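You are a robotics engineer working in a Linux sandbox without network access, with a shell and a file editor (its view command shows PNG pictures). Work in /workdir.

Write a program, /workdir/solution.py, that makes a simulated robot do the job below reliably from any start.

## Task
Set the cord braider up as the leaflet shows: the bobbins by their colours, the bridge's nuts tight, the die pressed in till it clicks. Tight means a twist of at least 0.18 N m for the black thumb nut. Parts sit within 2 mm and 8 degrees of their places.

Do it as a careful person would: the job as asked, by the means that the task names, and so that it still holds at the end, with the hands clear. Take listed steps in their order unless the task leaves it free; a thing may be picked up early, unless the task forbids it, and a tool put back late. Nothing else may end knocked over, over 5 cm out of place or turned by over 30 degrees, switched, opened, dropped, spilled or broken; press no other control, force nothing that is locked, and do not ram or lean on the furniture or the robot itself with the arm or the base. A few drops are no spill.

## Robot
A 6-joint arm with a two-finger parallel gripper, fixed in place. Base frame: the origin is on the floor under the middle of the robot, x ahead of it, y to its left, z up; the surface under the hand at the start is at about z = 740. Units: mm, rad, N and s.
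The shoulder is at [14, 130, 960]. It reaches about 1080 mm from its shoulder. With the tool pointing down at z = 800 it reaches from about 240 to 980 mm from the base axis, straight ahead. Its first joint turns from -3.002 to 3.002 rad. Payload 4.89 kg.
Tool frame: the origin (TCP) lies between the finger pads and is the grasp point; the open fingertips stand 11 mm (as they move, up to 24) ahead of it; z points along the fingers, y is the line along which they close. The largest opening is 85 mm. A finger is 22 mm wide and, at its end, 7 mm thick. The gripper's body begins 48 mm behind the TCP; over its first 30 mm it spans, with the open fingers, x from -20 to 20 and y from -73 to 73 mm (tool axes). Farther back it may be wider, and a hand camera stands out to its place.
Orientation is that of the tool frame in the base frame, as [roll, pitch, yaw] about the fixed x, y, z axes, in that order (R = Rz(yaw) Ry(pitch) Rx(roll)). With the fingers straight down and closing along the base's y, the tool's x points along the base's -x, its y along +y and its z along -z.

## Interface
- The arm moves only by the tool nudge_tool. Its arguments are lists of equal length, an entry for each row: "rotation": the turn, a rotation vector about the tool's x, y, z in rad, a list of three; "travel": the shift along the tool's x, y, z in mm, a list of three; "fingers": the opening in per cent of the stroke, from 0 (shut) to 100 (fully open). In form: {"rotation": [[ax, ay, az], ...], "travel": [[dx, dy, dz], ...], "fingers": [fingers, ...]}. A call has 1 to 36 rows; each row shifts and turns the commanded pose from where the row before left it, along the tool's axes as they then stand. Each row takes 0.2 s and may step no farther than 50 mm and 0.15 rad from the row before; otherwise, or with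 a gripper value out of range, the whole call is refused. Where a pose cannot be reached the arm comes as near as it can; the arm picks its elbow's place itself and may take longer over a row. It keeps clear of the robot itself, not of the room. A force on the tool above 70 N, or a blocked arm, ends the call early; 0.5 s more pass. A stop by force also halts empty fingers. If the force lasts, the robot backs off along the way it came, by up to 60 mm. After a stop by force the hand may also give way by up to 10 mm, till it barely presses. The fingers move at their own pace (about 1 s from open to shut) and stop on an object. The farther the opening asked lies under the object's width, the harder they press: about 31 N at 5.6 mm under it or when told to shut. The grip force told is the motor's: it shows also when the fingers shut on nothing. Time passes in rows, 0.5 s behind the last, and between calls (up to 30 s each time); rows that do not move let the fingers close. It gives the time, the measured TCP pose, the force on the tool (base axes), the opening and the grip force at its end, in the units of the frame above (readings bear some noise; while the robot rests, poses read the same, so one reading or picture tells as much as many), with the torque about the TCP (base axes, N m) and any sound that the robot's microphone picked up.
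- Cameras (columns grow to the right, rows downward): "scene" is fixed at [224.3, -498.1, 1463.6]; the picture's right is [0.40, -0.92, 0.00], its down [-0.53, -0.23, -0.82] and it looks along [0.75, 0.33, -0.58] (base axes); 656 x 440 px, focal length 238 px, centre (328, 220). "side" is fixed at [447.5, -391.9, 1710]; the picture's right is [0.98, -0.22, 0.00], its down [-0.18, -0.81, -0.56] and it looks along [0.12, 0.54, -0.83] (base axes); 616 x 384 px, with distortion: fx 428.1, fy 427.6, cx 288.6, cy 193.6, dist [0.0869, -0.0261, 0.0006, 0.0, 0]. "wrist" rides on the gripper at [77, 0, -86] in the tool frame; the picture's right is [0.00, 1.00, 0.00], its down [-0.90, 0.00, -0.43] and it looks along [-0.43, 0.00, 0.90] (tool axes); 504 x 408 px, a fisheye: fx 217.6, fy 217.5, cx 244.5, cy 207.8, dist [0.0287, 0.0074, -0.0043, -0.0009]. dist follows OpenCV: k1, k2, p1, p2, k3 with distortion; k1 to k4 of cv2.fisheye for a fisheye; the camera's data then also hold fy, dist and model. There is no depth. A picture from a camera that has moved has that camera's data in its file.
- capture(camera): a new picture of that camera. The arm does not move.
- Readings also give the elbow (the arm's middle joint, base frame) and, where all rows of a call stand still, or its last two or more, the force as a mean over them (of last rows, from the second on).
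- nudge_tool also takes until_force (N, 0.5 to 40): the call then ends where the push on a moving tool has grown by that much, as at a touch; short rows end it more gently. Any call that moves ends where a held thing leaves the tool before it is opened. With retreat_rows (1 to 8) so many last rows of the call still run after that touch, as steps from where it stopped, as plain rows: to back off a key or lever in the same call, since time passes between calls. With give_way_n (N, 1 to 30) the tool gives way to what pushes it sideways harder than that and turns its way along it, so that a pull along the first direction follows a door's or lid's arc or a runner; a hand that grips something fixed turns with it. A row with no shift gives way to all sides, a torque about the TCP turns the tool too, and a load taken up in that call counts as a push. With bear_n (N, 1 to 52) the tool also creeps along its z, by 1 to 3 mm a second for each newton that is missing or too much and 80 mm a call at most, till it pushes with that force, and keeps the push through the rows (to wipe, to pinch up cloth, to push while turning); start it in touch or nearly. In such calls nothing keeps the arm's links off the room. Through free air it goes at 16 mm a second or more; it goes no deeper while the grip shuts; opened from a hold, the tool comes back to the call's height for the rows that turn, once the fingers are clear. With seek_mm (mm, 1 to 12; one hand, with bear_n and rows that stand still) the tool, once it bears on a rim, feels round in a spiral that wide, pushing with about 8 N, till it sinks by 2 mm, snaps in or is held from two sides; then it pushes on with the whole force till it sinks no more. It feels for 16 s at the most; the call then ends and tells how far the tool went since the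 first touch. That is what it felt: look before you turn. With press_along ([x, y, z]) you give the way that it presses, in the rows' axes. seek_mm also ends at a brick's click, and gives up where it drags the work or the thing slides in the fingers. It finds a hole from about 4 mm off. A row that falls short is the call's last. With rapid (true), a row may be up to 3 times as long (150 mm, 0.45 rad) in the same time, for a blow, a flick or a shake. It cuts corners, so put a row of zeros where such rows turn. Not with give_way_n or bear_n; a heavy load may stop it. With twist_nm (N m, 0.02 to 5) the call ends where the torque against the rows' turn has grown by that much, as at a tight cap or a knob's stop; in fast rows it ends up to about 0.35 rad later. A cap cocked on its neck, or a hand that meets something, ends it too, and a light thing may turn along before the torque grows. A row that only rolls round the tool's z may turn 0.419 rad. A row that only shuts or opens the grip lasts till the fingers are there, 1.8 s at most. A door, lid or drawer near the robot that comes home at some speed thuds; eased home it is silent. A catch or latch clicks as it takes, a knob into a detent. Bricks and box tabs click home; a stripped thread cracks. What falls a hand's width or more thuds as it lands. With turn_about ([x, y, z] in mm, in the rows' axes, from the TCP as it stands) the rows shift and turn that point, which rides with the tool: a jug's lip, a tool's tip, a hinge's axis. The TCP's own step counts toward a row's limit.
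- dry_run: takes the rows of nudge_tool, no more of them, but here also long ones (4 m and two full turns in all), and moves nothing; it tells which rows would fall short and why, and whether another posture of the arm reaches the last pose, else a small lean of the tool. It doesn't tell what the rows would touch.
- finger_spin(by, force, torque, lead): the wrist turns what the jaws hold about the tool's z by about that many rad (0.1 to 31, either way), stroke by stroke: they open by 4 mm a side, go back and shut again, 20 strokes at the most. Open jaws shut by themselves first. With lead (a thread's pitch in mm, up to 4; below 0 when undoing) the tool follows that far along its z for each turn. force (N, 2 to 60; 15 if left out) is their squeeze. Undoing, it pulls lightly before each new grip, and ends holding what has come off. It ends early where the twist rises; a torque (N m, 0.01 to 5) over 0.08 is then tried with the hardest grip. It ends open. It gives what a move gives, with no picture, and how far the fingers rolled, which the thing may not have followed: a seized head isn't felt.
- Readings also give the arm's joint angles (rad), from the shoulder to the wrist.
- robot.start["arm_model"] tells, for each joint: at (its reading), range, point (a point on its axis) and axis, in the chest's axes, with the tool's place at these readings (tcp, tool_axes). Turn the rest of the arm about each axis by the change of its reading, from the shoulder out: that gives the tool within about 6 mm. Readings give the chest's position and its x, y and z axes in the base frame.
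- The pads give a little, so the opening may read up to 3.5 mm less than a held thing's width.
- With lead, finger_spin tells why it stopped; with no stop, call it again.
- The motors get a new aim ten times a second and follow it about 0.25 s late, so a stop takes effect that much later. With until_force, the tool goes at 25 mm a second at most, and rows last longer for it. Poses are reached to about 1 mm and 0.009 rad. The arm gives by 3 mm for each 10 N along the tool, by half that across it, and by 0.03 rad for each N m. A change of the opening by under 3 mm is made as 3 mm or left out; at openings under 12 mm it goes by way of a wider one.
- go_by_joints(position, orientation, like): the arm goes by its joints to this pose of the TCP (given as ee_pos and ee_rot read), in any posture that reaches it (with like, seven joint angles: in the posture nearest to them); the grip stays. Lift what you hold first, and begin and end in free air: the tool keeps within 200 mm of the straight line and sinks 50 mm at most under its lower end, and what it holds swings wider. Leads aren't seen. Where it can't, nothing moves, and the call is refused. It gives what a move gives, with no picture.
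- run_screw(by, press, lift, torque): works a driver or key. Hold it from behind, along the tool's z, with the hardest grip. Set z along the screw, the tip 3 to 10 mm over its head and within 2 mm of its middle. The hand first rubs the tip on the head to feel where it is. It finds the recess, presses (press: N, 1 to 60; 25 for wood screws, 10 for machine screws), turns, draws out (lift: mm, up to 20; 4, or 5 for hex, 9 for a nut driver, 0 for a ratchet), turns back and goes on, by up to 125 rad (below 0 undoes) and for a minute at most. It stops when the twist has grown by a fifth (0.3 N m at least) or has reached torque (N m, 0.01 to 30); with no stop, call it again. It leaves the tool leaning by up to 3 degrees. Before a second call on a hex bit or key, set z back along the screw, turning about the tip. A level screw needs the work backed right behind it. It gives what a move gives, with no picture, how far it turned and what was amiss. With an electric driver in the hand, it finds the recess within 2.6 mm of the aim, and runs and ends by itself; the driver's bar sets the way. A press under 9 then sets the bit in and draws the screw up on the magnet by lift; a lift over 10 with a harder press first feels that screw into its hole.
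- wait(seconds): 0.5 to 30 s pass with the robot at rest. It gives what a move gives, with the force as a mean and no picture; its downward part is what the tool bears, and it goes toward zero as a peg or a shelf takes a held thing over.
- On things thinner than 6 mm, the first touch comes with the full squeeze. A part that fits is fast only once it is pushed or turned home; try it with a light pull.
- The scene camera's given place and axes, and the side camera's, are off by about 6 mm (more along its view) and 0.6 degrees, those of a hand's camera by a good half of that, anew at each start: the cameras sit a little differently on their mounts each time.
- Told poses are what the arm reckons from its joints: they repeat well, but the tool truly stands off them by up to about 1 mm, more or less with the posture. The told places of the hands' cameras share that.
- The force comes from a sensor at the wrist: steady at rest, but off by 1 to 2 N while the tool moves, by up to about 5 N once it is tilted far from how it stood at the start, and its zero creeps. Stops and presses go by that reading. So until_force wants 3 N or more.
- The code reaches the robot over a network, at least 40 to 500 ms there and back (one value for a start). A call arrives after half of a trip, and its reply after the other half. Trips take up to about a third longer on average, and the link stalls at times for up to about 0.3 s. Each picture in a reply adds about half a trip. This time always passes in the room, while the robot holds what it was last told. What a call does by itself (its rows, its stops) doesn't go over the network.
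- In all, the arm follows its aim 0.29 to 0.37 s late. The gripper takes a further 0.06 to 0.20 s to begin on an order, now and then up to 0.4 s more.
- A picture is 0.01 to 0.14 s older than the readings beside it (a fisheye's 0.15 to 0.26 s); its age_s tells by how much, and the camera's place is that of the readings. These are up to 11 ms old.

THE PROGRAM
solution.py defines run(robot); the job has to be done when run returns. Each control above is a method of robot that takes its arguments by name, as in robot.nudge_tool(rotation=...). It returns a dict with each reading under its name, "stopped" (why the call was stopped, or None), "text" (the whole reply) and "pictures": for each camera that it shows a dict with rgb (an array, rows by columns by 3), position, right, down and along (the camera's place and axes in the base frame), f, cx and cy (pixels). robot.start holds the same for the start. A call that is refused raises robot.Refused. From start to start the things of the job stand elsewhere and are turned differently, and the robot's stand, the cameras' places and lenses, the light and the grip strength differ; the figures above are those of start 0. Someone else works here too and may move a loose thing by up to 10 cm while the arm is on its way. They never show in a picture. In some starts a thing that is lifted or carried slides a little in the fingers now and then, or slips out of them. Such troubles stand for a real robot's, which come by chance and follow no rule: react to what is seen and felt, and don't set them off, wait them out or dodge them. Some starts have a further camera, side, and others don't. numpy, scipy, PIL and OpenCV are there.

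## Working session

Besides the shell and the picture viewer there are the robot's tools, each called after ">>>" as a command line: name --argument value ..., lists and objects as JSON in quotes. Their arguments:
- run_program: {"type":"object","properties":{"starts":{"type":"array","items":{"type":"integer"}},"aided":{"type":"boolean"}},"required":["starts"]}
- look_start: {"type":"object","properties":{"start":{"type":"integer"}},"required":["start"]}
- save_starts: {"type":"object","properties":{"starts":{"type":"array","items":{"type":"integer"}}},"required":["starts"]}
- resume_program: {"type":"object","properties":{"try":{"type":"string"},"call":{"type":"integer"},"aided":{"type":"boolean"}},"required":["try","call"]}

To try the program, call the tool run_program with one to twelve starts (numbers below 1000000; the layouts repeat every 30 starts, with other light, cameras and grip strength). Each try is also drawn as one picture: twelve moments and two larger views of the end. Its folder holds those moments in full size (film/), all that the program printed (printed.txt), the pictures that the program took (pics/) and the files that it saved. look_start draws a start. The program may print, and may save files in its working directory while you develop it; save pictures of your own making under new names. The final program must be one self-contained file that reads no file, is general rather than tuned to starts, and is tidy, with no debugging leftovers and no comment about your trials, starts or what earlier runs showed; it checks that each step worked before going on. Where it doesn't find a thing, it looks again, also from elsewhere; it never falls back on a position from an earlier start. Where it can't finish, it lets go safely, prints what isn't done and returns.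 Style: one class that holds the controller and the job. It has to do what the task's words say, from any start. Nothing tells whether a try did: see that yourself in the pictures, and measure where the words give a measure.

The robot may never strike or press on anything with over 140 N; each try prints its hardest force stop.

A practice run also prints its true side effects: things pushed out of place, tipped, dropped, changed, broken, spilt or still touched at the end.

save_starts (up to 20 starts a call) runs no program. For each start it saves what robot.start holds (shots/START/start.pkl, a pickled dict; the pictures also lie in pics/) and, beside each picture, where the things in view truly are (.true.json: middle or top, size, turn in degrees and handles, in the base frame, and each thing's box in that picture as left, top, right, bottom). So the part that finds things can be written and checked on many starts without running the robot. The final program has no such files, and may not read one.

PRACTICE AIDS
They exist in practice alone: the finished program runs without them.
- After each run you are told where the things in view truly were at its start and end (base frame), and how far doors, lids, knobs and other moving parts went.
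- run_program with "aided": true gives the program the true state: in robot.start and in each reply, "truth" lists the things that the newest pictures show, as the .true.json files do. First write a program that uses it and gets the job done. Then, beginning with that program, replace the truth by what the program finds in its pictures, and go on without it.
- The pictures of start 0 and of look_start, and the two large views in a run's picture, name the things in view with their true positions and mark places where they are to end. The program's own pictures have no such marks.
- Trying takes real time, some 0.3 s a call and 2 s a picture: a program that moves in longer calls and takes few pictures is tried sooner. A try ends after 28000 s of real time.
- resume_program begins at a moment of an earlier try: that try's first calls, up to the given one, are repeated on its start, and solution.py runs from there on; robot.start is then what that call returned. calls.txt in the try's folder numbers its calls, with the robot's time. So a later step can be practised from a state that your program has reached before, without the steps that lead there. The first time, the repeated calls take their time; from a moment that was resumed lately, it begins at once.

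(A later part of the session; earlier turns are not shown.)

```bash
cd /workdir && sed -n 1,420p b_job.py
```

```text
# ---------------------------------------------------------------- the job

# Camera places over the bench: x, y, z, heading and pitch under the horizon in degrees.
MIDDLE_VIEW = (-130, 0, 1090, 0, 64.5)
LEFT_VIEWS = [(-150, 230, 1070, 0, 64.5), (-10, 270, 1070, -40, 66), (-10, 130, 1090, 50, 64.5)]
RIGHT_VIEWS = [(-30, -190, 1080, 70, 64.5), (-120, -230, 1040, 0, 64.5)]
LEAFLET_VIEWS = [(-150, -60, 1010, 0, 38), (40, -90, 1010, 0, 52)]
SPARE_VIEWS = [(-20, -120, 1070, -45, 64.5), (60, 150, 1080, 10, 64.5), (-300, 150, 1070, 0, 70),
               (-300, -150, 1070, 0, 70)]
BRAIDER_VIEWS = [(-70, -100, 1070, 50, 64.5), (-70, 100, 1070, -50, 64.5)]
RESTING_VIEW = (-260, 0, 1200, 0, 64.5)

HEADINGS = turn(np.outer(np.radians(np.arange(0, 360, 10)), Z))
COUNTS = dict({colour: 2 for colour in COLOURS}, bridge=1, nut=2, die=1)
OPEN, PER_CENT = 85.0, 1 / .86
MATCH = .5          # least support for a part to count as seen
TRIES = 24          # handlings of one part before giving up
APPROACH = 65.0     # the hand comes and leaves this far along its axis
FAR = 1060.0        # beyond this from the shoulder the fingers hardly get round a part
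THREAD = 6.0        # a nut screws down this far
TWISTS = (.3,) * 4 + (.22,) * 3     # N m asked of a nut, call by call; less once the pads seem to slip


class BraiderSetup:
    """Drives the arm through the leaflet's steps. A step that goes amiss raises RuntimeError."""

    def __init__(self, robot):
        self.robot = robot
        self.opening, self.heard = OPEN, ''
        self.note(robot.start)
        self.aim = self.tool
        self.shoulder = np.array(robot.start['chest position']) + 60 * np.array(robot.start['chest axes'][0])
        self.mount, self.cast = np.eye(4), None
        self.bench, self.furniture = None, {}
        self.loose, self.seated, self.held, self.target = [], [], None, np.eye(4)
        self.views, self.first_views, self.doubted, self.failed_grasps = [], [], [], []

    # ------------------------------------------------------------ moving

    def note(self, reply):
        self.tool = frame(reply['ee_pos'], Rotation.from_euler('xyz', reply['ee_rot']).as_matrix())
        self.width, self.roll = reply['gripper_width'], reply['joint angles'][-1]
        self.heard += str(reply.get('heard') or '')
        return reply

    def nudge(self, turns, shifts, **options):
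        """Runs rows and tells why they stopped, if they did."""
        fingers = 0.0 if self.held else min(100.0, self.opening * PER_CENT + 1.2 * (self.opening == OPEN))
        reply = self.note(self.robot.nudge_tool(
            rotation=np.asarray(turns, float).tolist(), travel=np.asarray(shifts, float).tolist(),
            fingers=[fingers] * len(turns), **options))
        if self.held and (self.width < max(self.held.width - 8, 2.5) or 'left the tool' in (reply['stopped'] or '')):
            kind, self.held, self.aim = self.held.kind, None, self.tool
            raise RuntimeError(f'the {kind} part is not in the fingers')
        return reply['stopped']

    def stay(self, **options):
        stopped = self.nudge([np.zeros(3)] * (2 if options else 1), [np.zeros(3)] * (2 if options else 1), **options)
        if options:
            self.aim = self.tool
        return stopped

    def follow(self, path, **options):
        for first in range(0, len(path), 36):
            poses = np.concatenate([self.aim[None], path[first:first + 36]])
            steps = np.linalg.inv(poses[:-1]) @ poses[1:]
            stopped = self.nudge(Rotation.from_matrix(steps[:, :3, :3]).as_rotvec(), steps[:, :3, 3], **options)
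            self.aim = self.tool if stopped else poses[-1]
            if stopped:
                return stopped
        return None

    def line(self, goal, **options):
        return self.follow(between(self.aim, goal, self.shoulder), **options)

    def line_up(self, goal):
        """Goes to a pose in free air and takes out what the arm stands off it."""
        for _ in range(2):
            self.aim = self.tool
            self.line(goal)
            if apart(self.tool, goal) < .7 and abs(self.tool - goal)[:3, :3].max() < .005:
                break

    def set_opening(self, opening):
        self.held, self.opening = None, opening
        self.stay()

    def travel(self, goal, opening=None):
        """Goes to a pose by the lowest way that keeps clear of everything known, and sets the opening."""
        self.aim = self.tool
        opening = self.opening if opening is None else opening
        path, split = self.route(goal, opening)
        stopped = self.follow(path[:split])
        if not stopped and opening != self.opening:
            self.set_opening(opening)
        stopped = stopped or self.follow(path[split:])
        if stopped or apart(self.tool, goal) > 8:
            raise RuntimeError(f'the arm stopped on its way ({stopped})')

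    # ------------------------------------------------------------ planning

    def on_bench(self, pose):
        """A pose's place in the bench frame."""
        return carry(np.linalg.inv(self.bench), pose[:3, 3])

    def on_braider(self, pose):
        return math.hypot(*self.on_bench(pose)[:2]) < 135 and pose[2, 3] > BASE_TOP

    def spindles(self):
        """The spindles' places on the floor, counterclockwise from the leaflet's side."""
        angles = np.radians(22.5 + 45 * np.arange(8))
        return self.bench @ frame(SPINDLE_RING * np.c_[np.cos(angles), np.sin(angles), 0 * angles])

    def nut_seats(self):
        return [self.bench @ frame((0, y, BRIDGE_TOP - SHAPES['nut'].low)) for y in (-POST_Y, POST_Y)]

    def neighbours(self):
        """Solids round what stands to the right of the work: a board, the parts on it and another leaflet."""
        return [block(self.bench, (-150, -900, TABLE), (132, NEIGHBOUR_Y + 3, 780)),
                block(self.bench, (-60, -900, TABLE), (132, NEIGHBOUR_Y - 10, 830)),
                block(self.bench @ self.leaflet_guess(155, NEIGHBOUR_Y - 290), (-160, -235, -150), (155, 235, 4))]

    def obstacles(self, without=()):
        """Everything known as solids, the table first."""
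        bench = self.bench
        solids = [block(bench, (-900, -1500, 0), (900, 900, TABLE)),
                  block(bench, (-1500, WALL_Y, 0), (900, 900, 2500)), *self.neighbours(),
                  block(bench, (-110, -135, TABLE), (110, 135, BASE_TOP)), rod(bench, 105, TABLE, DISC)]
        for side in (-1, 1):
            solids += [rod(bench, 7, TABLE, SHOULDER, 0, side * POST_Y),
                       rod(bench, 3, SHOULDER - 6, STUD_TOP, 0, side * POST_Y)]
            solids += [rod(bench, 11, TABLE - 17, TABLE + 5, x, side * 143) for x in (-75, 75)]
        for spindle in self.spindles():
            solids += [rod(spindle, 11, DISC - 10, CARRIER_TOP), rod(spindle, 4, DISC, SPINDLE_TOP)]
        for name, pose in self.furniture.items():
            if name == 'leaflet':
                solids.append(block(pose, (-160, -215, -80), (155, 215, 4)))
            elif name == 'bobbin_board':
                solids += solids_of(name, pose) + [rod(pose, 4, 0, 18, *peg)
                                                   for peg in lattice((-99, -33, 33, 99), (-32, 32))]
            else:
                solids += solids_of(name, pose) + [block(pose, (39, -45, 0), (71, -13, 14))]
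                solids += [block(pose, (x - 8, 9, 0), (x + 8, 45, 14)) for x in (-65, 65)]
        if 'leaflet' not in self.furniture:
            solids.append(block(bench @ self.leaflet_guess(150, 0), (-160, -350, -80), (155, 350, 4)))
        return solids + solids_of_parts(other_than(self.loose + self.seated, *without))

    def room(self, tools, opening, solids, load=None, leeway=0.0):
        """The gap that arm, hand and load keep at each tool pose; negative where they touch or can't reach."""
        spheres = hand_spheres(opening)
        if load:
            spheres = np.r_[spheres, spheres_of(solids_of(load.kind, load.grip))]
        arm, links = posture(tools, self.shoulder), arm_spheres()
        room = np.where(arm.ease + leeway > 0, 0.0, -99.0)
        for some in (spheres[::-7], spheres):
            able = room > -7
            if able.any():
                centres = [carry(tools[able], some[:, :3]), arm.end[able, None] + links[:, :4] @ arm.ways[able]]
                room[able] = gaps(np.concatenate(centres, 1), np.r_[some[:, 3], links[:, 4]], solids)
        return room

    def way_round(self, start, goal, radius):
        """Points that lead a carried part low round the braider's front and up beside its seat."""
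        if not radius or self.on_braider(start) or not self.on_braider(goal):
            return []
        first, last = (np.clip(math.atan2(y, -x), -2, 2) for x, y, _ in map(self.on_bench, (start, goal)))
        angles = np.linspace(first, np.clip(first, -1.2, 1.2) if self.held.kind == 'die' else last, 8)[[*range(8), -1]]
        return carry(self.bench, np.c_[-radius * np.cos(angles), radius * np.sin(angles),
                                       [start[2, 3]] * 8 + [max(start[2, 3], goal[2, 3])]])

    def route(self, goal, opening):
        """Tool poses from here to a goal, and after how many of them there is room to change the opening."""
        start, home, solids = self.aim, carry(self.bench, (-200, 0, 0)), self.obstacles()
        before, after = (self.held.width,) * 2 if self.held else (self.opening, opening)

        def raised(pose, height, pull):
            toward = (home - pose[:3, 3]) * (1, 1, 0)
            return shifted(pose, Z * max(height - pose[2, 3], 0) + unit(toward) * min(pull, np.linalg.norm(toward)))

        def needed_near(poses, end, gap):
            away = np.linalg.norm((poses - end)[:, :3, 3], axis=1)
            return np.minimum(np.minimum(gap + away / 2, max(gap, 0) + away / 10), 15)

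        load, leeway = self.held, max(.5 - posture(np.array([start, goal]), self.shoulder).ease.min(), 0)
        ends = [(pose, self.room(pose[None], width, solids, load, leeway)[0])
                for pose, width in ((start, before), (goal, after))]
        heights = (0, 835, 870, 910, 950, 990, 1040, 1100)
        detours = load and load.kind != 'bridge' and self.on_braider(goal)
        courses = [*itertools.product(heights, (185, 230) if detours else ()), *itertools.product(heights, [0])]
        best = Record(slack=-4.0, path=None)
        for backs, pulls, (height, radius) in itertools.product(
                ((0, 0), (70, 0), (0, 70)), ((0, 0), (70, 70), (180, 0), (0, 180), (180, 180), (500, 500)), courses):
            out, over = backed(start, backs[0]), backed(goal, backs[1])
            corners = [start, out, raised(out, height, pulls[0]), raised(over, height, pulls[1]), over, goal]
            legs = [between(a, b, self.shoulder, self.way_round(a, b, radius))
                    for a, b in zip(corners, corners[1:]) if abs(a - b).max() > 1e-6] or [goal[None]]
            path = np.concatenate([np.concatenate([leg, leg[-1:]]) for leg in legs])[:-1]
            checked = np.repeat(np.concatenate([start[None], path]), 2, 0)[:-1]
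            checked[1::2, :3, 3] = (checked[1::2] + path)[:, :3, 3] / 2
            needed = np.minimum(*(needed_near(checked, *end) for end in ends))
            slack = {width: self.room(checked, width, solids, load, leeway) - needed for width in {before, after}}
            slacks = np.minimum(np.minimum.accumulate(slack[before]), np.minimum.accumulate(slack[after][::-1])[::-1])
            slacks = np.minimum(slacks[::2], 0)
            if slacks.max() > best.slack:
                best = Record(slack=slacks.max(), path=path, split=int(slacks.argmax()))
            if best.slack > -1:
                break
        if best.path is None:
            raise RuntimeError('no clear way for the arm')
        return best.path, best.split

    def choose(self, tools, costs, room_of):
        """Index of the tool pose with the least cost, counting scant room as a cost; None if none is free."""
        arm = posture(tools, self.shoulder)
        costs = costs + .6 * np.maximum(abs(arm.roll) - 1.6, 0) + .05 * np.maximum(25 - arm.spare, 0)
        order = np.argsort(costs)
        order = order[((arm.spare > 0) & (abs(arm.roll) < 2.9) & np.isfinite(costs))[order]]
        best, best_cost = None, math.inf
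        for first in range(0, len(order), 120):
            batch = order[first:first + 120]
            if costs[batch[0]] >= best_cost:
                break
            room = room_of(batch)
            total = np.where(room > 0, costs[batch] + 6 * np.exp(-np.maximum(room, 0) / 3), math.inf)
            if total.min() < best_cost:
                best, best_cost = batch[total.argmin()], total.min()
        return best

    def least_room(self, stages):
        """The least room for each of some hand moves over their stages, each given as for room()."""
        room = self.room(*stages[0])
        for tools, *rest in stages[1:]:
            free = room > 0
            if free.any():
                room[free] = np.minimum(room[free], self.room(tools[free], *rest))
        return room

    def work_room(self, tools, width, opening, solids, lift):
        """Least room while the hand comes along its axis, shuts or opens, and rises by a lift."""
        return self.least_room([(backed(tools, back), opening, solids) for back in (0, 20, 40, APPROACH)]
                               + [(shifted(tools, Z * lift * share), width, solids) for share in (0, .5, 1)])

    def plan_grasp(self, part, without=(), purposes=('seat', 'raise')):
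        """The best way to take a part, as if some others were gone; None if the hand has no room."""
        kind, solids = part.kind, self.obstacles([part, *without])
        if kind == 'bridge':
            pose = part.pose
            families = [(bridge_grips(purpose), spare, (0,)) for purpose in purposes for spare in (11, 6)]
        else:
            lean = lean_of(part.pose[:3, 2] * (-1 if kind in COLOURS and part.pose[2, 2] < 0 else 1))
            pose = frame(part.pose[:3, 3], turn(lean) @ turn(Z * math.atan2(-lean[0], lean[1])))
            families = [(side_grips(kind, 7.5), 11, (0,)), (side_grips(kind, 2.5), 6, (0,))]
            families += [(end_grips(), spare, (0,)) for spare in (11, 6) if kind in COLOURS]
            families += [(side_grips(kind, 5), 12, (-.3, -.17, .17, .3))]
        pinned = tilt_of(pose) < 25 and kind in COLOURS
        lifts = [50, 20 if pinned else 6]
        if self.on_braider(pose) and (pinned or kind == 'bridge'):
            lifts = [SPINDLE_TOP - CARRIER_TOP + 8 if pinned else max(STUD_TOP + 25 - pose[2, 3], 50)]
        for (family, spare, skews), lift in itertools.product(families, lifts):
            width, pad = family.width, frame(Z * (fingertip(family.width) - 8))
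            skewed = pad @ frame(axes=turn(np.outer(skews, X))) @ np.linalg.inv(pad)
            tools = (pose @ family.grips[:, None] @ skewed).reshape(-1, 4, 4)
            lean = 180 - tilt_of(tools)
            costs = (np.add.outer(family.costs, 10 * np.abs(skews)).ravel() + (lean / 35) ** 2 + 6 * abs(tools[:, 2, 1])
                     + np.where((lean > 75) | (abs(tools[:, 2, 1]) > .8), math.inf, 0)
                     + sum(15 * kinship(tools, failed) for failed in self.failed_grasps))
            best = self.choose(tools, costs, lambda i: self.work_room(tools[i], width, width + spare, solids, lift))
            if best is not None:
                index = best // len(skews)
                return Record(part=part, kind=kind, tool=tools[best], grip=np.linalg.inv(family.grips[index]),
                              lift=lift, width=width, opening=width + spare, tilt=family.tilts[index],
                              seats=family.seats[index])
        return None

    def plan_put(self, places, lift, costs=0.0):
        """The best of some poses for the held part that the hand can bring it to from above."""
        tools, solids = places @ np.linalg.inv(self.held.grip), self.obstacles()
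        width, swing = self.held.width, np.linalg.norm((tools - self.tool)[:, :3, :3], axis=(1, 2))
        costs = costs + .4 * swing + np.where(tools[:, 2, 2] < 0, 0, math.inf)
        best = self.choose(tools, costs, lambda i: self.work_room(tools[i], width, width + 11, solids, lift))
        return None if best is None else places[best]

    def plan_slide(self, part):
        """First and last tool pose of a move with the shut fingers that gets a part into the open.

        The bridge is drawn lengthwise by its top; other parts are pushed from the side.
        """
        count, random = 6000, np.random.default_rng(len(self.loose) + int(abs(part.pose[0, 3]) * 10))
        body, others = spheres_of(solids_of(part.kind, part.pose)), self.obstacles([part])
        bottom, radius = (body[:, 2] - body[:, 3]).min(), body[0, 3]
        walls = [s for s in others if s.pose[2, 3] + abs(s.pose[2, :3]) @ s.half > bottom + 6]
        if part.kind == 'bridge':
            along = random.choice((-1, 1), (count, 1)) * part.pose[:3, 0]
            ways = turn(np.outer(np.arctan2(along[:, 1], along[:, 0]) + random.normal(0, .1, count), Z))
            runs = random.uniform(40, 220, (count, 1))
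            tips = part.pose[:3, 3] + along * random.uniform(20, 126, (count, 1)) + Z * (radius + 8)
        else:
            ways, runs = turn(np.outer(random.uniform(0, 2 * math.pi, count), Z)), random.uniform(12, 45, (count, 1))
            tips = body[random.integers(len(body), size=count), :3] + np.einsum('nij,nj->ni', ways, random.uniform(
                (-radius - 22, -.6 * radius, -.6 * radius), (-radius / 2 - 7, .6 * radius, .7 * radius), (count, 3)))
        moves = ways[:, :, 0] * runs
        axes = (turn(random.normal(0, .4, (count, 3)) * (1, 1, 0)) @ ways
                @ turn(np.outer(random.integers(4, size=count) * math.pi / 2, Z)) @ DOWN)
        firsts = backed(frame(tips, axes), fingertip(0))
        lasts = shifted(firsts, moves + 8 * unit(moves))
        some, ends = body[::1 + len(body) // 25], part.pose[:3, 3] + moves
        squeeze = np.min([gaps(some[:, :3] + share * moves[:, None], some[:, 3], walls, 5)
                          for share in (.3, .6, 1)], 0) - min(gaps(some[None, :, :3], some[:, 3], walls)[0], 0)
        ranges = np.linalg.norm(ends - self.shoulder, axis=1)
        costs = (-np.minimum(distances(ends, walls), 40) / 4 + np.maximum(-squeeze, 0) + runs[:, 0] / runs.max()
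                 + (tips[:, 2] - part.pose[2, 3]) / 10 + np.where(ranges < FAR, ranges / 30, math.inf)
                 + np.where(carry(np.linalg.inv(self.bench), ends)[:, 0] > FRONT_X + 170, 0, math.inf))
        solids = self.obstacles()
        best = self.choose(firsts, costs + ((180 - tilt_of(firsts)) / 30) ** 2, lambda i: self.least_room(
            [(backed(firsts[i], back), 0, solids) for back in (0, 15, 35, APPROACH)]
            + [(backed(lasts[i], 40), 0, others)]
            + [(firsts[i] + share * (lasts[i] - firsts[i]), 0, others) for share in (.25, .5, .75, 1)]))
        return None if best is None else (firsts[best], lasts[best])

    def plan_rake(self, part, grasp):
        """Tool poses that reach over a part with the bridge's far end, dip it, draw the part nearer and lift."""
        away = part.pose[:3, 3] - self.shoulder
        slopes, yaws, rolls, rises = lattice(*map(np.radians, (
            np.arange(40, 80, 2), np.arange(-24, 25, 4), np.arange(0, 360, 10))), (8, 16)).T
        headings = turn(np.outer(math.atan2(away[1], away[0]) + yaws, Z))
        body, outward = spheres_of(solids_of(part.kind, part.pose)), headings[:, :, 0]
        beyond = ((outward @ (body[:, :3] - part.pose[:3, 3]).T + body[:, 3]).max(1) + 15
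                  + ((body[:, 2] + body[:, 3]).max() - TABLE - rises) / np.tan(slopes))
        tips = np.c_[part.pose[:2, 3] + outward[:, :2] * beyond[:, None], TABLE + rises]
        firsts = (frame(tips, headings @ turn(np.outer(slopes, Y)) @ turn(np.outer(rolls, X))) @ frame(-132 * X)
                  @ frame(axes=turn(Z * math.pi * (grasp.grip[2, 0] < 0))) @ np.linalg.inv(grasp.grip))
        lasts, solids = shifted(firsts, -outward * (beyond[:, None] + 70)), self.obstacles([part, grasp.part])
        corners = np.array([shifted(lasts, 70 * Z), shifted(firsts, 70 * Z), firsts, lasts])
        costs = 3 * abs(yaws) + rises / 4 - 4 * slopes + 8 * abs(np.sin(rolls))
        best = self.choose(firsts, costs, lambda i: self.least_room(
            [(tools, grasp.width, solids, grasp) for side in (2, 0)
             for tools in np.linspace(corners[side, i], corners[side + 1, i], 4)]))
        return None if best is None else corners[[0, 1, 2, 3, 0], best]

    # ------------------------------------------------------------ looking

    def look(self):
        """A settled picture from the wrist camera."""
        self.note(self.robot.wait(seconds=.5))
        reply = self.robot.capture(camera='wrist')
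        self.heard += str(reply.get('heard') or '')
        view = make_view(reply['pictures']['wrist'])
        view.tool, view.pose, view.cast = self.tool, view.told @ self.mount, self.cast
        mask_hand(view, self.tool, self.width)
        return view

    def tool_for_camera(self, position, heading, pitch):
        """The tool pose that puts the camera at a point, with heading on the bench and pitch in degrees."""
        camera = np.array([77.0, 0, -86])
        axes = self.bench[:3, :3] @ turn(Z * math.radians(heading)) @ turn(Y * math.radians(pitch - 64.5)) @ DOWN
        return frame(position - axes @ camera, axes)

    def tour(self, stations):
        """Pictures from those of the stations that the arm can take up."""
        views = []
        for *place, heading, pitch in stations:
            tools = np.array([self.tool_for_camera(carry(self.bench, place + back * X), heading * share, pitch)
                              for back in (0, -50, -100) for share in (1, .6)])
            free = np.flatnonzero(self.room(tools, OPEN, self.obstacles()) > 10)
            if len(free):
                self.travel(tools[free[0]], OPEN)
                views.append(self.look())
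        return views

    def spot_braider(self, pictures):
        """Score and rough bench frame from the braider's green base."""
        best, pitch, corner = (-1.0, None), 5.0, np.array([-500.0, -1200.0])
        xs, ys = np.arange(corner[0], 1250, pitch), np.arange(corner[1], 1200, pitch)
        points = lattice(xs, ys, [BASE_TOP - 4]).reshape(len(xs), len(ys), 3)
        for view in map(make_view, pictures):
            ahead = (points - view.pose[:3, 3]) @ view.pose[:3, 2] > 100
            green = sample(likeness(view, 'green'), project(view, points)) * ahead
            score, place, yaw = find_rectangle(green, pitch, (220, 270), 105)
            place = np.r_[place + corner, 0]
            if score > best[0]:
                best = score, frame(place, turn(Z * (yaw + math.pi * (turn(Z * yaw)[:, 0] @ place < 0))))
        return best

    def find_braider(self):
        """Finds the braider, calibrates the wrist camera on it, and keeps the pictures of the bench."""
        pictures, start = self.robot.start['pictures'].values(), self.tool
        for swing in (0, .5, -.5, 1, -1):
            if swing:
                about = frame(self.shoulder) @ frame(axes=turn(Z * swing)) @ frame(-self.shoulder)
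                self.line(about @ start)
                pictures = [self.robot.capture(camera=name)['pictures'][name] for name in ('wrist', 'scene')]
            score, self.bench = self.spot_braider(pictures)
            views = self.tour([MIDDLE_VIEW]) if score > .35 else []
            score, disc = lock_disc(views[0], shifted(self.bench, Z * DISC), 45, 10) if views else (0, None)
            if score > .18:
                self.bench = shifted(disc, -Z * DISC)
                views = self.tour(LEFT_VIEWS[::-1]) + views + self.tour(RIGHT_VIEWS + LEAFLET_VIEWS)
                disc, mount, misfit = calibrate(views, disc)
                if misfit < .4:
                    self.bench, self.mount, self.views = shifted(disc, -Z * disc[2, 3]), mount, views
                    self.take_cast()
                    return
            if views:
                self.travel(start)
        raise RuntimeError('the braider was not found')

    def take_cast(self):
        """Takes the camera's colour cast from the bare table in front of the braider."""
        points = carry(self.bench, lattice(np.arange(-300, -130, 10), np.arange(-150, 150, 10), [TABLE]))[None]
        logs = np.concatenate([np.log(sample(view.rgb, pixels)[sample(view.clear, pixels) > .9] + 4)
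                               for view in self.views for pixels in [project(view, points)]])
        self.cast = np.median(logs - logs.mean(1, keepdims=True), 0)
        for view in self.views:
            view.cast = self.cast

    @staticmethod
    def leaflet_guess(x, y):
        """The leaflet's pose on the bench, with its lower edge's middle at x, y."""
```

```bash
cd /workdir && sed -n 420,760p b_job.py
```

```text
        """The leaflet's pose on the bench, with its lower edge's middle at x, y."""
        return frame((x, y, TABLE), turn(-Y * LEAFLET_LEAN)) @ frame(X * SHAPES['leaflet'].size[0] / 2)

    def find_furniture(self):
        """Finds the two boards that the parts are kept on, and the leaflet."""
        for name, y_range in (('bobbin_board', (100, WALL_Y)), ('bridge_board', (NEIGHBOUR_Y + 10, -100))):
            pitch, size = 3.0, SHAPES[name].size
            xs, ys = np.arange(-450, 330, pitch), np.arange(*y_range, pitch)
            points = carry(self.bench, lattice(xs, ys, [TABLE + size[2]])).reshape(len(xs), len(ys), 3)
            _, place, yaw = find_rectangle(paint_map(self.views, PAINT[name], points), pitch, size[:2])
            yaw = (yaw + math.pi / 2) % math.pi - math.pi / 2
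            pose = self.bench @ frame((xs[0] + place[0], ys[0] + place[1], TABLE + size[2] / 2), turn(Z * yaw))
            views = best_views(self.views, pose[:3, 3], 3)
            if views:
                pose = refine(views, name, pose, freedom([5 * X, 5 * Y], [.03 * Z]), (6, 3, 1.5, .5))[0]
                if support(views, name, pose) > .25:
                    self.furniture[name] = pose
        views = self.views[-2:] + self.views[:3]
        guesses = self.bench @ np.array([self.leaflet_guess(x, y) for x, y in
                                         lattice(np.arange(130, 220, 6), np.arange(-200, 200, 8))])
        pose = guesses[merit(views, 'leaflet', guesses, 8).argmax()]
        self.furniture['leaflet'] = refine(views, 'leaflet', pose, freedom([6 * X, 6 * Y], [.03 * Z]), (8, 4, 2))[0]

    def read_leaflet(self):
        """The colour for each spindle, from the leaflet's picture of the braider from above."""
        views, pose = self.views[-1:], self.furniture['leaflet'] @ frame((-103, -101, 0))
        for distance in (210, 170, 240, None):
            pose = refine(views, 'plan', pose, freedom(5 * pose[:3, :2].T), (4, 2, 1))[0]
            angles = np.radians(22.5 + 45 * np.arange(8))
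            spots = (23 * np.c_[np.cos(angles), np.sin(angles), 0 * angles])[:, None] + lattice((-1, 1), (-1, 1), [0])
            logs = np.log(sample(balance(views[0])[0], project(views[0], carry(pose, spots))).mean(1))
            hues = -np.diff(logs, axis=1)
            hues -= np.array(HUES['paper'][:2])
            misfit = np.array([np.linalg.norm(hues - .6 * np.array(HUES[colour][:2]), axis=1) for colour in COLOURS])
            pattern = misfit.argmin(0)
            if (np.bincount(pattern, minlength=4) == 2).all():
                return [COLOURS[i] for i in pattern]
            if distance:
                place = self.on_bench(pose) + distance * np.array([-.6, 0, .8])
                views = self.tour([(*place, 0, 52)]) or views
        raise RuntimeError('the leaflet could not be read')

    def unhidden(self, views, point, without=()):
        """The views without what posts, spindles and known parts hide at a point."""
        slender = [s for s in self.obstacles(without) if np.sort(s.half)[1] < 16 and apart(s.pose, frame(point)) < 250
                   and distances(point[None], [s])[0] > 1]
        return [shaded(view, spheres_of(slender), point) for view in views] if slender else views

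    def missing(self, kind):
        return COUNTS[kind] - sum(part.kind == kind for part in self.loose + self.seated)

    def doubts(self, pose):
        """How often a part at this place has led to trouble."""
        return sum(apart(pose, other) < 20 for other in self.doubted)

    def search_bridge(self, least):
        """Adds the bridge, if the kept pictures show it well enough: on the table, on its rests, or anywhere."""
        xs, ys = np.arange(FRONT_X, 300, 6.0), np.arange(NEIGHBOUR_Y - 60, WALL_Y, 6.0)
        points = carry(self.bench, lattice(np.arange(TABLE + 6, STUD_TOP + 20, 7), xs, ys)[:, [1, 2, 0]])
        paint, found = paint_map(self.views, 'bridge', points.reshape(-1, len(ys), 3)).ravel(), []
        for height, span, count in ((BRIDGE_REST, 4, 120), (TABLE + 4, 4, 120), (TABLE, math.inf, 250)):
            strongest = points[np.argsort(-paint * (abs(points[:, 2] - height - 2) < span))[:count]]
            views = best_views(self.views, np.median(strongest, 0), 4)
            if len(views) > 1:
                pose = fit_bridge(views, strongest)
                match = support(views, 'bridge', pose)
                found.append(Record(kind='bridge', pose=pose, match=match, checked=tilt_of(pose) < .1 and match > .68))
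        self.loose += sorted((part for part in found if part.match > least), key=lambda part: -part.match)[:1]

    def likely_spots(self, kind, everywhere):
        """Points where the pictures show a blob of a part's paint, with its strength; new blobs count more."""
        bobbin, parts = kind in COLOURS, self.loose + self.seated
        xs, ys = np.arange(-480, 340, 4.0), np.arange(NEIGHBOUR_Y - 120 * everywhere, WALL_Y - 12, 4.0)
        zs = np.arange(755, 890 if everywhere else 780, 11) if bobbin else np.arange(749, 920 if everywhere else 760, 8)
        covers, spots = spheres_of(solids_of_parts(parts)) if parts and everywhere else np.zeros((0, 4)), []
        for z in zs:
            points = carry(self.bench, lattice(xs, ys, [z])).reshape(len(xs), len(ys), 3)
            views = [shaded(view, covers[covers[:, 2] > z - 4]) for view in self.views]
            peaks = blobs(views, kind, points)
            if everywhere and self.first_views:
                peaks -= .7 * np.maximum(blobs(self.first_views, kind, points), 0)
            spots.append(np.c_[points[peaks > .1], peaks[peaks > .1]])
        return np.concatenate(spots)

    def search(self, kind, everywhere, least):
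        """Adds the loose turned parts of a kind that the kept pictures show with at least some trust.

        Trust is the pictures' support, less what was there from the first and what has led to trouble.
        """
        shape, missing, found = SHAPES[kind], self.missing(kind), []
        closed = [block(self.furniture['leaflet'], (-175, -222, -150), (155, 222, 8)), *self.neighbours(),
                  block(self.bench, (-112, -137, 0), (112, 137, BASE_TOP if everywhere else 900))]
        closed += solids_of_parts(part for part in self.loose + self.seated if part.kind != 'bridge')
        bearers, reach = self.obstacles(), max(shape.radius, shape.high)

        def possible(points):
            return (distances(points, closed) > 3) & (distances(points - Z * (reach + 2), bearers) < .7 * reach)

        spots = self.likely_spots(kind, everywhere)
        spots = spots[possible(spots[:, :3])]
        for _ in range(missing + 3 + 5 * everywhere):
            if not len(spots) or sum(part.trust > MATCH + .15 for part in found) >= missing:
                break
            point = spots[spots[:, 3].argmax(), :3]
            spots = spots[distances(spots[:, :3], [rod(frame(point), 17, -33, 33)]) > 0]
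            views = best_views(self.unhidden(self.views, point), point, 4)
            if len(views) < 2:
                continue
            pose = fit_part(views, kind, point, 3)
            match, earlier = support(views, kind, pose), best_views(self.first_views, point, 4)
            trust = match - .6 * max(support(earlier, kind, pose) - .2 if earlier else 0, 0) - .06 * self.doubts(pose)
            if trust > least and possible(pose[None, :3, 3])[0] and all(apart(pose, f.pose) > 18 for f in found):
                found.append(Record(kind=kind, pose=pose, match=match, trust=trust,
                                    checked=kind in COLOURS and tilt_of(pose) < 1))
                spots = spots[distances(spots[:, :3], solids_of(kind, pose)) > 13]
        self.loose += sorted(found, key=lambda part: -part.trust)[:missing]

    def take_stock(self):
        """Finds all loose parts in the kept pictures, and looks from more places for any that are missing."""
        self.loose = []
        for everywhere, stations, least in ((False, [], .61), (True, BRAIDER_VIEWS, .61), (True, SPARE_VIEWS, .33)):
            if any(map(self.missing, COUNTS)):
                self.views += self.tour(stations)
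            for kind in filter(self.missing, COUNTS):
                if kind == 'bridge':
                    self.search_bridge(max(least, MATCH - .1))
                else:
                    self.search(kind, everywhere, min(least, MATCH) if kind in COLOURS else least)
        if self.loose and not self.first_views:
            self.first_views = [shaded(view, spheres_of(solids_of_parts(self.loose))) for view in self.views]

    def look_round(self):
        self.views = self.tour(LEFT_VIEWS[::-1] + [MIDDLE_VIEW] + RIGHT_VIEWS)
        self.take_stock()

    def confirms(self, views, part, pose, least):
        """Whether close pictures bear a part out; one that turns up at the same place again and again needs less."""
        return support(views, part.kind, pose) > max(least - .05 * self.doubts(part.pose), .26)

    def inspect(self, part):
        """Looks at a part closely from up to three sides and fits its pose anew."""
        middle, solids, views, self.target = part.pose[:3, 3], self.obstacles(), [], part.pose
        headings, pitches, ranges = lattice(np.arange(-180, 180, 15), (45, 55, 64.5, 78), (170, 210, 260)).T
        sights = np.c_[np.cos(np.radians(headings)), np.sin(np.radians(headings)), -np.tan(np.radians(pitches))]
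        sights = unit(sights) @ self.bench[:3, :3].T
        tools = np.array([self.tool_for_camera(middle - d * s, h, p)
                          for d, s, h, p in zip(ranges, sights, headings, pitches)])
        lines = middle - sights[:, None] * np.arange(20, 170, 10)[:, None]
        costs = (np.maximum(10 - gaps(lines, np.zeros(15), self.obstacles([part])), 0) / 2
                 + (ranges - 170) / 40 + abs(pitches - 45) / 20)
        for _ in range(3):
            swing = np.linalg.norm((tools - self.tool)[:, :3, :3], axis=(1, 2))
            best = self.choose(tools, costs + .4 * swing, lambda i: self.room(tools[i], OPEN, solids) - 8)
            if best is None:
                break
            self.travel(tools[best], OPEN)
            views.append(self.look())
            costs = costs + 3 * np.maximum(np.cos(np.radians(headings - headings[best])), 0) ** 2
        part.checked = True
        if views:
            views = self.unhidden(views, middle, [part])
            if part.kind == 'bridge':
                part.pose = fit_bridge(views, carry(part.pose, lattice(np.arange(-120, 121, 20), [0], [0])))
            else:
                part.pose = fit_part(views, part.kind, middle, 16)
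            if not self.confirms(views, part, part.pose, min(part.match, MATCH) - .07):
                raise RuntimeError(f'the {part.kind} part is not where it was')

    def sees(self, part):
        """A part's pose as a new picture shows it near the known one, or None if it isn't there."""
        kind, middle = part.kind, part.pose[:3, 3]
        views = self.unhidden([self.look()], middle, [part])
        shifts = 2 * turn(lean_of(unit(views[0].pose[:3, 3] - middle)))[:, :2].T
        fit = refine(views, kind, part.pose, freedom(shifts, [.01 * Z] * (kind == 'bridge')))[0]
        is_there = self.confirms(views, part, fit, min(MATCH - .12, .63 * part.match)) and apart(fit, part.pose) < 5
        return fit if is_there else None

    def check_grip(self):
        """Measures how far a held turned part has slid in the fingers; tells whether that is much."""
        if self.held.kind == 'bridge':
            return False
        view, held = self.look(), self.held
        pose, across = self.tool @ held.grip, self.tool[:3, 1]
        downs = unit(np.array([-Z + across[2] * across, self.tool[:3, :3] @ held.down]))
        slides = np.arange(-1.5, 26 if held.kind in COLOURS else 10, .5)
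        poses = shifted(pose, (downs[:, None] * slides[:, None]).reshape(-1, 3))
        fit = poses[(merit([view], held.kind, poses, 1) - np.tile(abs(slides), 2) / 4).argmax()]
        held.grip = np.linalg.inv(self.tool) @ fit
        return apart(fit, pose) > 4

    # ------------------------------------------------------------ handling

    def pick(self, grasp):
        """Takes a loose part and lifts it."""
        part = grasp.part
        self.target = part.pose
        self.travel(backed(grasp.tool, APPROACH), grasp.opening)
        pose = self.sees(part)
        self.loose, self.seated = other_than(self.loose, part), other_than(self.seated, part)
        if pose is None:
            raise RuntimeError(f'the {part.kind} part is not where it was')
        tool = pose @ np.linalg.inv(part.pose) @ grasp.tool
        self.failed_grasps.append(tool)
        self.line_up(backed(tool, 32))
        if self.line(tool, until_force=6) and apart(self.tool, tool) > 3:
            raise RuntimeError(f'the hand met something over the {part.kind} part')
        grip = shifted(grasp.grip, carry(np.linalg.inv(self.tool), tool[:3, 3]) * (1, 0, 1))
        self.held = Record(kind=part.kind, width=grasp.width, grip=grip, tilt=grasp.tilt, down=-tool[2, :3] * (1, 0, 1))
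        self.stay()
        if self.width > grasp.width + 4:
            raise RuntimeError(f'the {part.kind} part is askew in the fingers')
        stopped = self.line(shifted(self.aim, Z * grasp.lift), until_force=20)
        if stopped or grasp.lift < 50 and self.line(backed(self.aim, APPROACH), until_force=20):
            self.let_go()
            raise RuntimeError(f'the {part.kind} part is caught')
        self.failed_grasps.pop()

    def poses_for(self, position, tilt=0.0, most=1.3):
        """Poses at a place for the held part, turned all ways about the vertical, the fingers side by side.

        The part comes as near to a tilt in degrees as a greatest lean of the hand allows.
        """
        grip = self.held.grip
        if self.held.kind == 'bridge':
            rolls = np.radians((tilt, -tilt, 180 + tilt, 180 - tilt))
            return frame(position, (HEADINGS[:, None] @ turn(np.outer(rolls, X))).reshape(-1, 3, 3))
        pitch = math.atan2(grip[0, 2], -grip[2, 2])
        if self.held.kind in COLOURS and abs(pitch) > math.pi / 2:
            pitch -= math.copysign(math.pi, pitch)
        lean = 0.0 if abs(grip[1, 2]) > .7 else pitch - math.copysign(math.radians(tilt), pitch)
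        return frame(position, HEADINGS @ turn(Y * np.clip(lean, -most, most)) @ DOWN @ grip[:3, :3])

    def height_over(self, place):
        return (self.tool @ self.held.grip)[2, 3] - place[2, 3]

    def lower(self, place, force=4):
        """Lowers the held part toward a place till it touches; gives how far over the place it then is."""
        self.line(shifted(place @ np.linalg.inv(self.held.grip), -7 * Z), until_force=force)
        return self.height_over(place)

    def feel_in(self, place, force):
        """Feels the held part onto its pin or into its hole; gives how far over the place it then is."""
        self.stay(bear_n=force, seek_mm=4, press_along=(-self.tool[2, :3]).tolist())
        return self.height_over(place)

    def let_go(self):
        self.set_opening(self.held.width + 11)
        self.line(backed(self.aim, APPROACH))

    def table_places(self, rise, most_lean=0.0):
        """Poses for the held part at a rise over the free table before the braider, and what each costs."""
        kind = self.held.kind
        spots = carry(self.bench, lattice((-180, -220, -260), np.arange(-200, 250, 40), [0]))
        places = np.concatenate([self.poses_for(spot, self.held.tilt, most_lean) for spot in spots])
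        places[:, 2, 3] = TABLE + rise + reach_down(kind, places)
        body = spheres_of(solids_of(kind, np.eye(4)))
        body = body[::1 + len(body) // 15]
        free = gaps(carry(places, body[:, :3]), body[:, 3], self.obstacles()[1:], 80.0)
        costs = np.linalg.norm((places - self.tool)[:, :3, 3], axis=1) / 200 + (80 - free) / 10
        return places[free > 15], costs[free > 15]

    def plan_spot(self):
        """A pose for the held part on, or just over, a free spot of the table."""
        for most_lean, rise in itertools.product((1.3, 1.05, .8, 0), (2, 8, 16)):
            places, costs = self.table_places(rise, most_lean)
            place = self.plan_put(places, 40, costs)
            if place is not None:
                return place
        raise RuntimeError(f'there is no spot for the {self.held.kind} part')

    def set_down(self):
        """Sets the held part on the table, to be taken anew."""
        self.check_grip()
        kind, place = self.held.kind, self.plan_spot()
        self.travel(shifted(place, 25 * Z) @ np.linalg.inv(self.held.grip))
        self.lower(shifted(place, -13 * Z), 3)
        pose = self.tool @ self.held.grip
        self.let_go()
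        if kind == 'bridge':
            self.look_round()
        else:
            self.loose.append(Record(kind=kind, pose=pose, match=1, checked=False))

    def lay_over(self):
        """Lays the bridge, held near one end, on its other side.

        It is stood on its far end, past upright, and swung down, so that it pivots between the pads.
        """
        grip, (places, costs) = self.held.grip, self.table_places(0)
        pads = carry(np.linalg.inv(grip), Z * (fingertip(self.held.width) - 7))
        end, side = -np.sign(pads[0]), -np.sign(grip[2, 2])
        upturned = places[:, 2, 2] * side < 0
        foot = frame((end * 132, 0, -side * SHAPES['bridge'].low))
        stages = np.array([places[upturned] @ foot @ frame(axes=turn(-Y * end * side * slope)) @ np.linalg.inv(foot)
                           for slope in np.radians(np.linspace(65, 2, 8))])
        tools, arcs = stages[0] @ np.linalg.inv(grip), carry(stages, pads[None])[:, :, 0]
        uprights = turn(-lean_of(-tools[:, :3, 2])) @ tools[:, :3, :3]
        lasts, solids = backed(frame(arcs[-1], uprights), fingertip(self.held.width) - 7), self.obstacles()
        best = self.choose(tools, costs[upturned], lambda i: self.least_room(
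            [(tools[i], OPEN, solids), (shifted(lasts[i], 3 * Z), OPEN / 2, solids)]))
        if best is None:
            raise RuntimeError('there is no room to turn the bridge over')
        self.travel(shifted(tools[best], 20 * Z))
        self.line(shifted(tools[best], -10 * Z), until_force=3)
        offsets = np.linspace(tools[best, :3, 3] - arcs[0, best], lasts[best, :3, 3] - arcs[-1, best], len(arcs))
        self.follow(between(self.aim, lasts[best], self.shoulder, (arcs[:, best] + offsets)[1:-1]), until_force=15)
        self.let_go()
        self.look_round()

    def rake(self, part):
        """Draws a part from the far half of the bench toward the robot, with the loose bridge as a rake."""
        bridges = [other for other in other_than(self.loose, part) if other.kind == 'bridge']
        for bridge, purpose in itertools.product(bridges, ('turn', 'rake')):
            grasp = self.plan_grasp(bridge, purposes=[purpose]) if self.on_bench(part.pose)[0] > 0 else None
            stroke = grasp and self.plan_rake(part, grasp)
            if stroke is not None:
                self.pick(grasp)
                self.travel(stroke[0])
                for corner in stroke[1:]:
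                    self.line(corner, until_force=8)
                return self.set_down()
        raise RuntimeError(f'the hand has no room at the {part.kind} part')

    def make_way(self, part):
        """Gives the hand room at a part: moves a loose one that is in the way, or slides or rakes the part free."""
        others, self.target = other_than(self.loose, part), part.pose
        wanted = self.plan_grasp(part, others) if others else None
        for other in others if wanted else []:
            solids = solids_of(other.kind, other.pose)
            if self.work_room(wanted.tool[None], wanted.width, wanted.opening, solids, wanted.lift)[0] < 1:
                grasp = self.plan_grasp(other)
                if grasp:
                    self.pick(grasp)
                    return self.set_down()
        slide = self.plan_slide(part)
        over = other_than(self.fitted_on_top(), part)
        if slide is None and over and self.on_braider(part.pose):
            return self.take_off(over[0])
        if slide is None:
            return self.rake(part)
        first, last = slide
```

```bash
cd /workdir && sed -n 760,1049p b_job.py
```

```text
        first, last = slide
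        self.travel(backed(first, APPROACH), 0)
        self.line_up(backed(first, 32))
        if not self.line(first, until_force=6) or apart(self.tool, first) < 10:
            if part.kind != 'bridge':
                self.line(last, until_force=12)
            elif self.line(shifted(self.aim, -16 * Z), until_force=3):
                steps = np.linspace(0, (last - first)[:3, 3], 31)[1:]
                self.follow(shifted(np.array([self.aim] * len(steps)), steps), bear_n=6,
                            press_along=(-self.aim[2, :3]).tolist())
                self.aim = self.tool
        self.line(backed(self.aim, 40), until_force=12)
        return self.look_round()

    def fitted_on_top(self):
        """The parts that sit over the bobbins, in the order in which they come off."""
        return [part for kind in ('die', 'nut', 'bridge') for part in self.seated + self.loose
                if part.kind == kind and part.pose[2, 3] > SHOULDER and self.on_braider(part.pose)]

    def take_off(self, part, to_turn=False):
        """Takes a fitted part off again and sets it on the table, the bridge on its other side if so told."""
        if part.kind == 'nut':
            seat = min(self.nut_seats(), key=lambda seat: apart(seat, part.pose))
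            for _ in range(6 * (apart(seat, part.pose) < THREAD + 5)):
                self.reach_nut(seat)
                stopped = self.note(self.robot.finger_spin(by=-31, lead=-1, torque=1, force=15))['stopped']
                self.aim = self.tool
                self.set_opening(self.opening)
                if 'come off' in (stopped or ''):
                    part.pose = shifted(seat, Z * THREAD)
                    break
            self.line(backed(self.aim, APPROACH))
        grasp = self.plan_grasp(part, purposes=['turn' if to_turn else 'seat'])
        if grasp is None:
            raise RuntimeError(f'the hand has no room at the {part.kind} part')
        self.pick(grasp)
        if to_turn and part.kind == 'bridge':
            self.lay_over()
        else:
            self.set_down()

    def recover(self):
        """Leaves the hand empty and in free air."""
        self.aim = self.tool
        with contextlib.suppress(RuntimeError):
            if self.held:
                self.line(shifted(self.aim, Z * 30), until_force=10)
                self.set_down()
        with contextlib.suppress(RuntimeError):
            if self.held:
                self.line(shifted(self.aim, Z * (TABLE - self.aim[2, 3])), until_force=4)
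                self.let_go()
        if self.room(self.tool[None], self.opening, self.obstacles())[0] < 12:
            self.line(backed(self.aim, 45), until_force=15)

    # ------------------------------------------------------------ seating

    def hover(self, seat, lift):
        """Brings the held part over its seat; gives its pose in the seat, or None if the hand has no room."""
        for _ in range(3):
            if self.held.kind == 'bridge':
                places = seat @ frame(axes=turn(math.pi * np.array([0 * X, X, Y, Z])))
            else:
                places = self.poses_for(seat[:3, 3])
            place = self.plan_put(places, lift + 8)
            if place is None:
                return None
            self.travel(shifted(place, Z * (lift + 8)) @ np.linalg.inv(self.held.grip))
            if not self.check_grip():
                break
        self.line_up(shifted(place, Z * lift) @ np.linalg.inv(self.held.grip))
        return place

    def insert(self, seat, depth):
        """Lowers the held part by a depth onto its pins or into its hole; tells whether it went."""
        kind = self.held.kind
        enough = min(depth / 2, 20 if kind in COLOURS else 7)
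        for _ in range(2):
            place = self.hover(seat, depth + 6)
            if place is None:
                return False
            height = self.lower(place, 5)
            for _ in range(2 if kind == 'bridge' else 1):
                height = self.feel_in(place, 7) if height > enough else height
            if height < enough and (kind != 'nut' or height > -5):
                return True
            self.line(shifted(self.aim, Z * (depth + 14 - height)))
        return False

    def place(self, kind, seat):
        """Brings the held part into its seat and lets it go; tells whether that worked."""
        if kind == 'nut':
            if not self.insert(shifted(seat, Z * THREAD), 8):
                return False
            rows = max(1, min(10, int((2.9 - self.roll) / .3)))
            self.nudge([.3 * Z] * rows, [np.zeros(3)] * rows, bear_n=5)
            self.aim = self.tool
            self.set_opening(self.held.width + 11)
            return True
        if kind == 'die':
            placed = self.insert(seat, 6)
            if placed:
                self.stay(bear_n=24)
        else:
            placed = self.insert(seat, STUD_TOP - SHOULDER if kind == 'bridge' else SPINDLE_TOP - CARRIER_TOP)
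        if placed:
            self.let_go()
        return placed

    def go_over(self, point, opening):
        """Brings the upright hand to where its fingertips are just over a point."""
        tools = frame(point + Z * (fingertip(opening) + 12), HEADINGS @ DOWN)
        solids, swing = self.obstacles(), np.linalg.norm((tools - self.tool)[:, :3, :3], axis=(1, 2))
        best = self.choose(tools, swing, lambda i: self.room(tools[i], opening, solids))
        if best is None:
            raise RuntimeError('the hand has no room over the bridge')
        self.travel(tools[best], opening)
        self.line_up(tools[best])

    def reach_nut(self, seat):
        """Brings the open fingers down round a nut on its stud."""
        shape = SHAPES['nut']
        if np.linalg.norm((self.tool - seat)[:2, 3]) > 4 or self.tool[2, 3] > seat[2, 3] + 45:
            self.go_over(seat[:3, 3] + Z * (shape.high + THREAD), 2 * shape.radius + 11)
        self.line(frame(np.r_[self.aim[:2, 3], seat[2, 3] + shape.high + fingertip(2 * shape.radius) - 5.5],
                        self.aim[:3, :3]), until_force=6)

    def tighten(self, seat):
        """Screws down the nut that stands on a stud till the twist has risen twice in a row."""
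        self.reach_nut(seat)
        stops = []
        for twist in TWISTS:
            stops.append(self.note(self.robot.finger_spin(by=31, lead=1, torque=twist, force=15))['stopped'] or '')
            tight = sum('twist' in stop for stop in stops[-2:]) == 2
            if tight or stops[-1] and 'twist' not in stops[-1]:
                break
        self.aim = self.tool
        self.line(backed(self.aim, APPROACH))
        if not tight:
            raise RuntimeError(f'the nut did not come tight ({stops[-1]})')

    def press_home(self, seat):
        """Presses the die with the shut fingertips, unless its click has been heard."""
        for force in (30, 40):
            if not self.clicked():
                self.go_over(seat[:3, 3] + Z * (SHAPES['die'].high + 8), 0)
                self.line(shifted(self.aim, -Z * 24), until_force=5)
                is_in = abs(self.tool[2, 3] - fingertip(0) - seat[2, 3] - SHAPES['die'].high) < 4
                if is_in:
                    self.stay(bear_n=force)
                self.line(backed(self.aim, APPROACH))
                if not is_in:
                    raise RuntimeError('the die is not in its hole')

    def clicked(self):
        return 'snap' in self.heard or 'click' in self.heard

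    def fetch(self, kind, seat, is_ready):
        """Does one handling that gets a part of a kind nearer to its seat; tells whether it is in."""
        parts = sorted((part for part in self.loose if part.kind == kind), key=lambda part: (
            not self.on_braider(part.pose), not part.checked, apart(part.pose, self.tool)))
        if not parts:
            self.doubted = []
            raise RuntimeError(f'no {kind} part was found')
        for part in parts[:1] if self.on_braider(parts[0].pose) else parts:
            if not part.checked:
                self.inspect(part)
            off = part.pose[:3, 3] - seat[:3, 3] - Z * THREAD / 2 * (kind == 'nut')
            if math.hypot(*off[:2]) < 3 and abs(off[2]) < (6 if kind == 'nut' else 3.5):
                self.loose = other_than(self.loose, part)
                return True
            grasp = self.plan_grasp(part)
            if grasp:
                self.pick(grasp)
                if grasp.seats and is_ready and self.place(kind, seat):
                    if kind != 'nut' and self.sees(Record(kind=kind, pose=seat, match=1)) is None:
                        raise RuntimeError(f'the {kind} part is not in its seat')
                    return True
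                self.set_down()
                return False
        self.make_way(parts[0])
        return False

    def persist(self, handling, failure):
        """Repeats a handling till it tells that it is through, looking round anew when something goes amiss."""
        lost, troubles, self.doubted, self.failed_grasps = False, [], [], []
        for _ in range(TRIES):
            try:
                if lost:
                    self.recover()
                    self.look_round()
                if handling():
                    return
                lost, troubles = False, []
            except (RuntimeError, self.robot.Refused) as trouble:
                lost, troubles = True, troubles[-5:] + [str(trouble)]
                self.doubted.append(self.target)
                if troubles.count(str(trouble)) == 6:
                    break
                print('Trying again:', trouble)
        raise RuntimeError(failure)

    def fit(self, kind, seat):
        """Gets one part of a kind home; if earlier steps are undone to reach it, only out to the table."""
        fitted, self.heard = len(self.seated), ''

        def handling():
            is_ready = len(self.seated) == fitted
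            if not is_ready and not any(part.kind == kind and self.on_braider(part.pose) for part in self.loose):
                return True
            if not self.fetch(kind, seat, is_ready):
                return False
            if kind == 'nut':
                self.tighten(seat)
            if kind == 'die':
                self.press_home(seat)
            self.seated.append(Record(kind=kind, pose=seat, seat=seat, match=1))
            return True

        self.persist(handling, f'the {kind} part could not be fitted')
        if kind == 'die' and len(self.seated) > fitted and not self.clicked():
            self.turn_bridge()

    def turn_bridge(self):
        """Undoes the last steps and turns the bridge over: its sides look alike, but the die clicks from one."""
        def handling():
            for part in self.fitted_on_top()[:1]:
                self.take_off(part, to_turn=True)
            return not self.fitted_on_top()

        print('The die does not click; turning the bridge over.')
        self.persist(handling, 'the die did not click, and the bridge could not be turned over')

    def review(self):
        """Looks over the braider; a part that isn't in its seat counts as loose again."""
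        views, seated = self.tour([MIDDLE_VIEW] + BRAIDER_VIEWS), []
        for part in self.seated:
            shown = self.unhidden(views, part.pose[:3, 3], [part])
            fit = refine(shown, part.kind, part.pose, freedom([X, Y] + [2 * Z] * (part.kind == 'nut')), (2, 1, .5))[0]
            if support(shown, part.kind, fit) > MATCH - .2 and fit[2, 3] < part.seat[2, 3] + THREAD / 2:
                seated.append(part)
        if len(seated) < len(self.seated):
            self.seated = seated
            self.look_round()

    # ------------------------------------------------------------ the leaflet's steps

    def steps(self, pattern):
        """The leaflet's steps in their order: each part's kind and its pose when fitted."""
        bobbins = [(colour, shifted(spindle, Z * (CARRIER_TOP - BOBBIN.low))) for colour in COLOURS
                   for spindle, wanted in zip(self.spindles(), pattern) if wanted == colour]
        bridge = self.bench @ frame(Z * (SHOULDER + BRIDGE_TOP) / 2, turn(Z * math.pi / 2))
        die = self.bench @ frame(Z * (BRIDGE_TOP - SHAPES['die'].steps[0][1]))
        return [*bobbins, ('bridge', bridge), *(('nut', seat) for seat in self.nut_seats()), ('die', die)]

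    def work_through(self, steps):
        """Does the first step that isn't done, till a look over the braider shows them all done."""
        reviewed = False
        for _ in range(len(steps) + 16):
            left = [(kind, seat) for kind, seat in steps if not any(part.seat is seat for part in self.seated)]
            if left:
                self.fit(*left[0])
            elif reviewed:
                return
            else:
                self.review()
            reviewed = not left
        raise RuntimeError('parts do not stay in their seats')

    def run(self):
        try:
            self.find_braider()
            self.find_furniture()
            steps = self.steps(self.read_leaflet())
            self.take_stock()
            self.work_through([step for step in steps if step[0] in COLOURS])
            self.work_through(steps)
            print('The braider is set up.')
        except (RuntimeError, self.robot.Refused) as trouble:
            left = [kind for kind, count in COUNTS.items()
                    for _ in range(count - sum(part.kind == kind for part in self.seated))]
            print(f'Stopped: {trouble}. Not fitted: {", ".join(left) or "nothing"}.')
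        if self.furniture:
            with contextlib.suppress(RuntimeError, self.robot.Refused):
                self.recover()
                self.tour([RESTING_VIEW])


def run(robot):
    BraiderSetup(robot).run()
```

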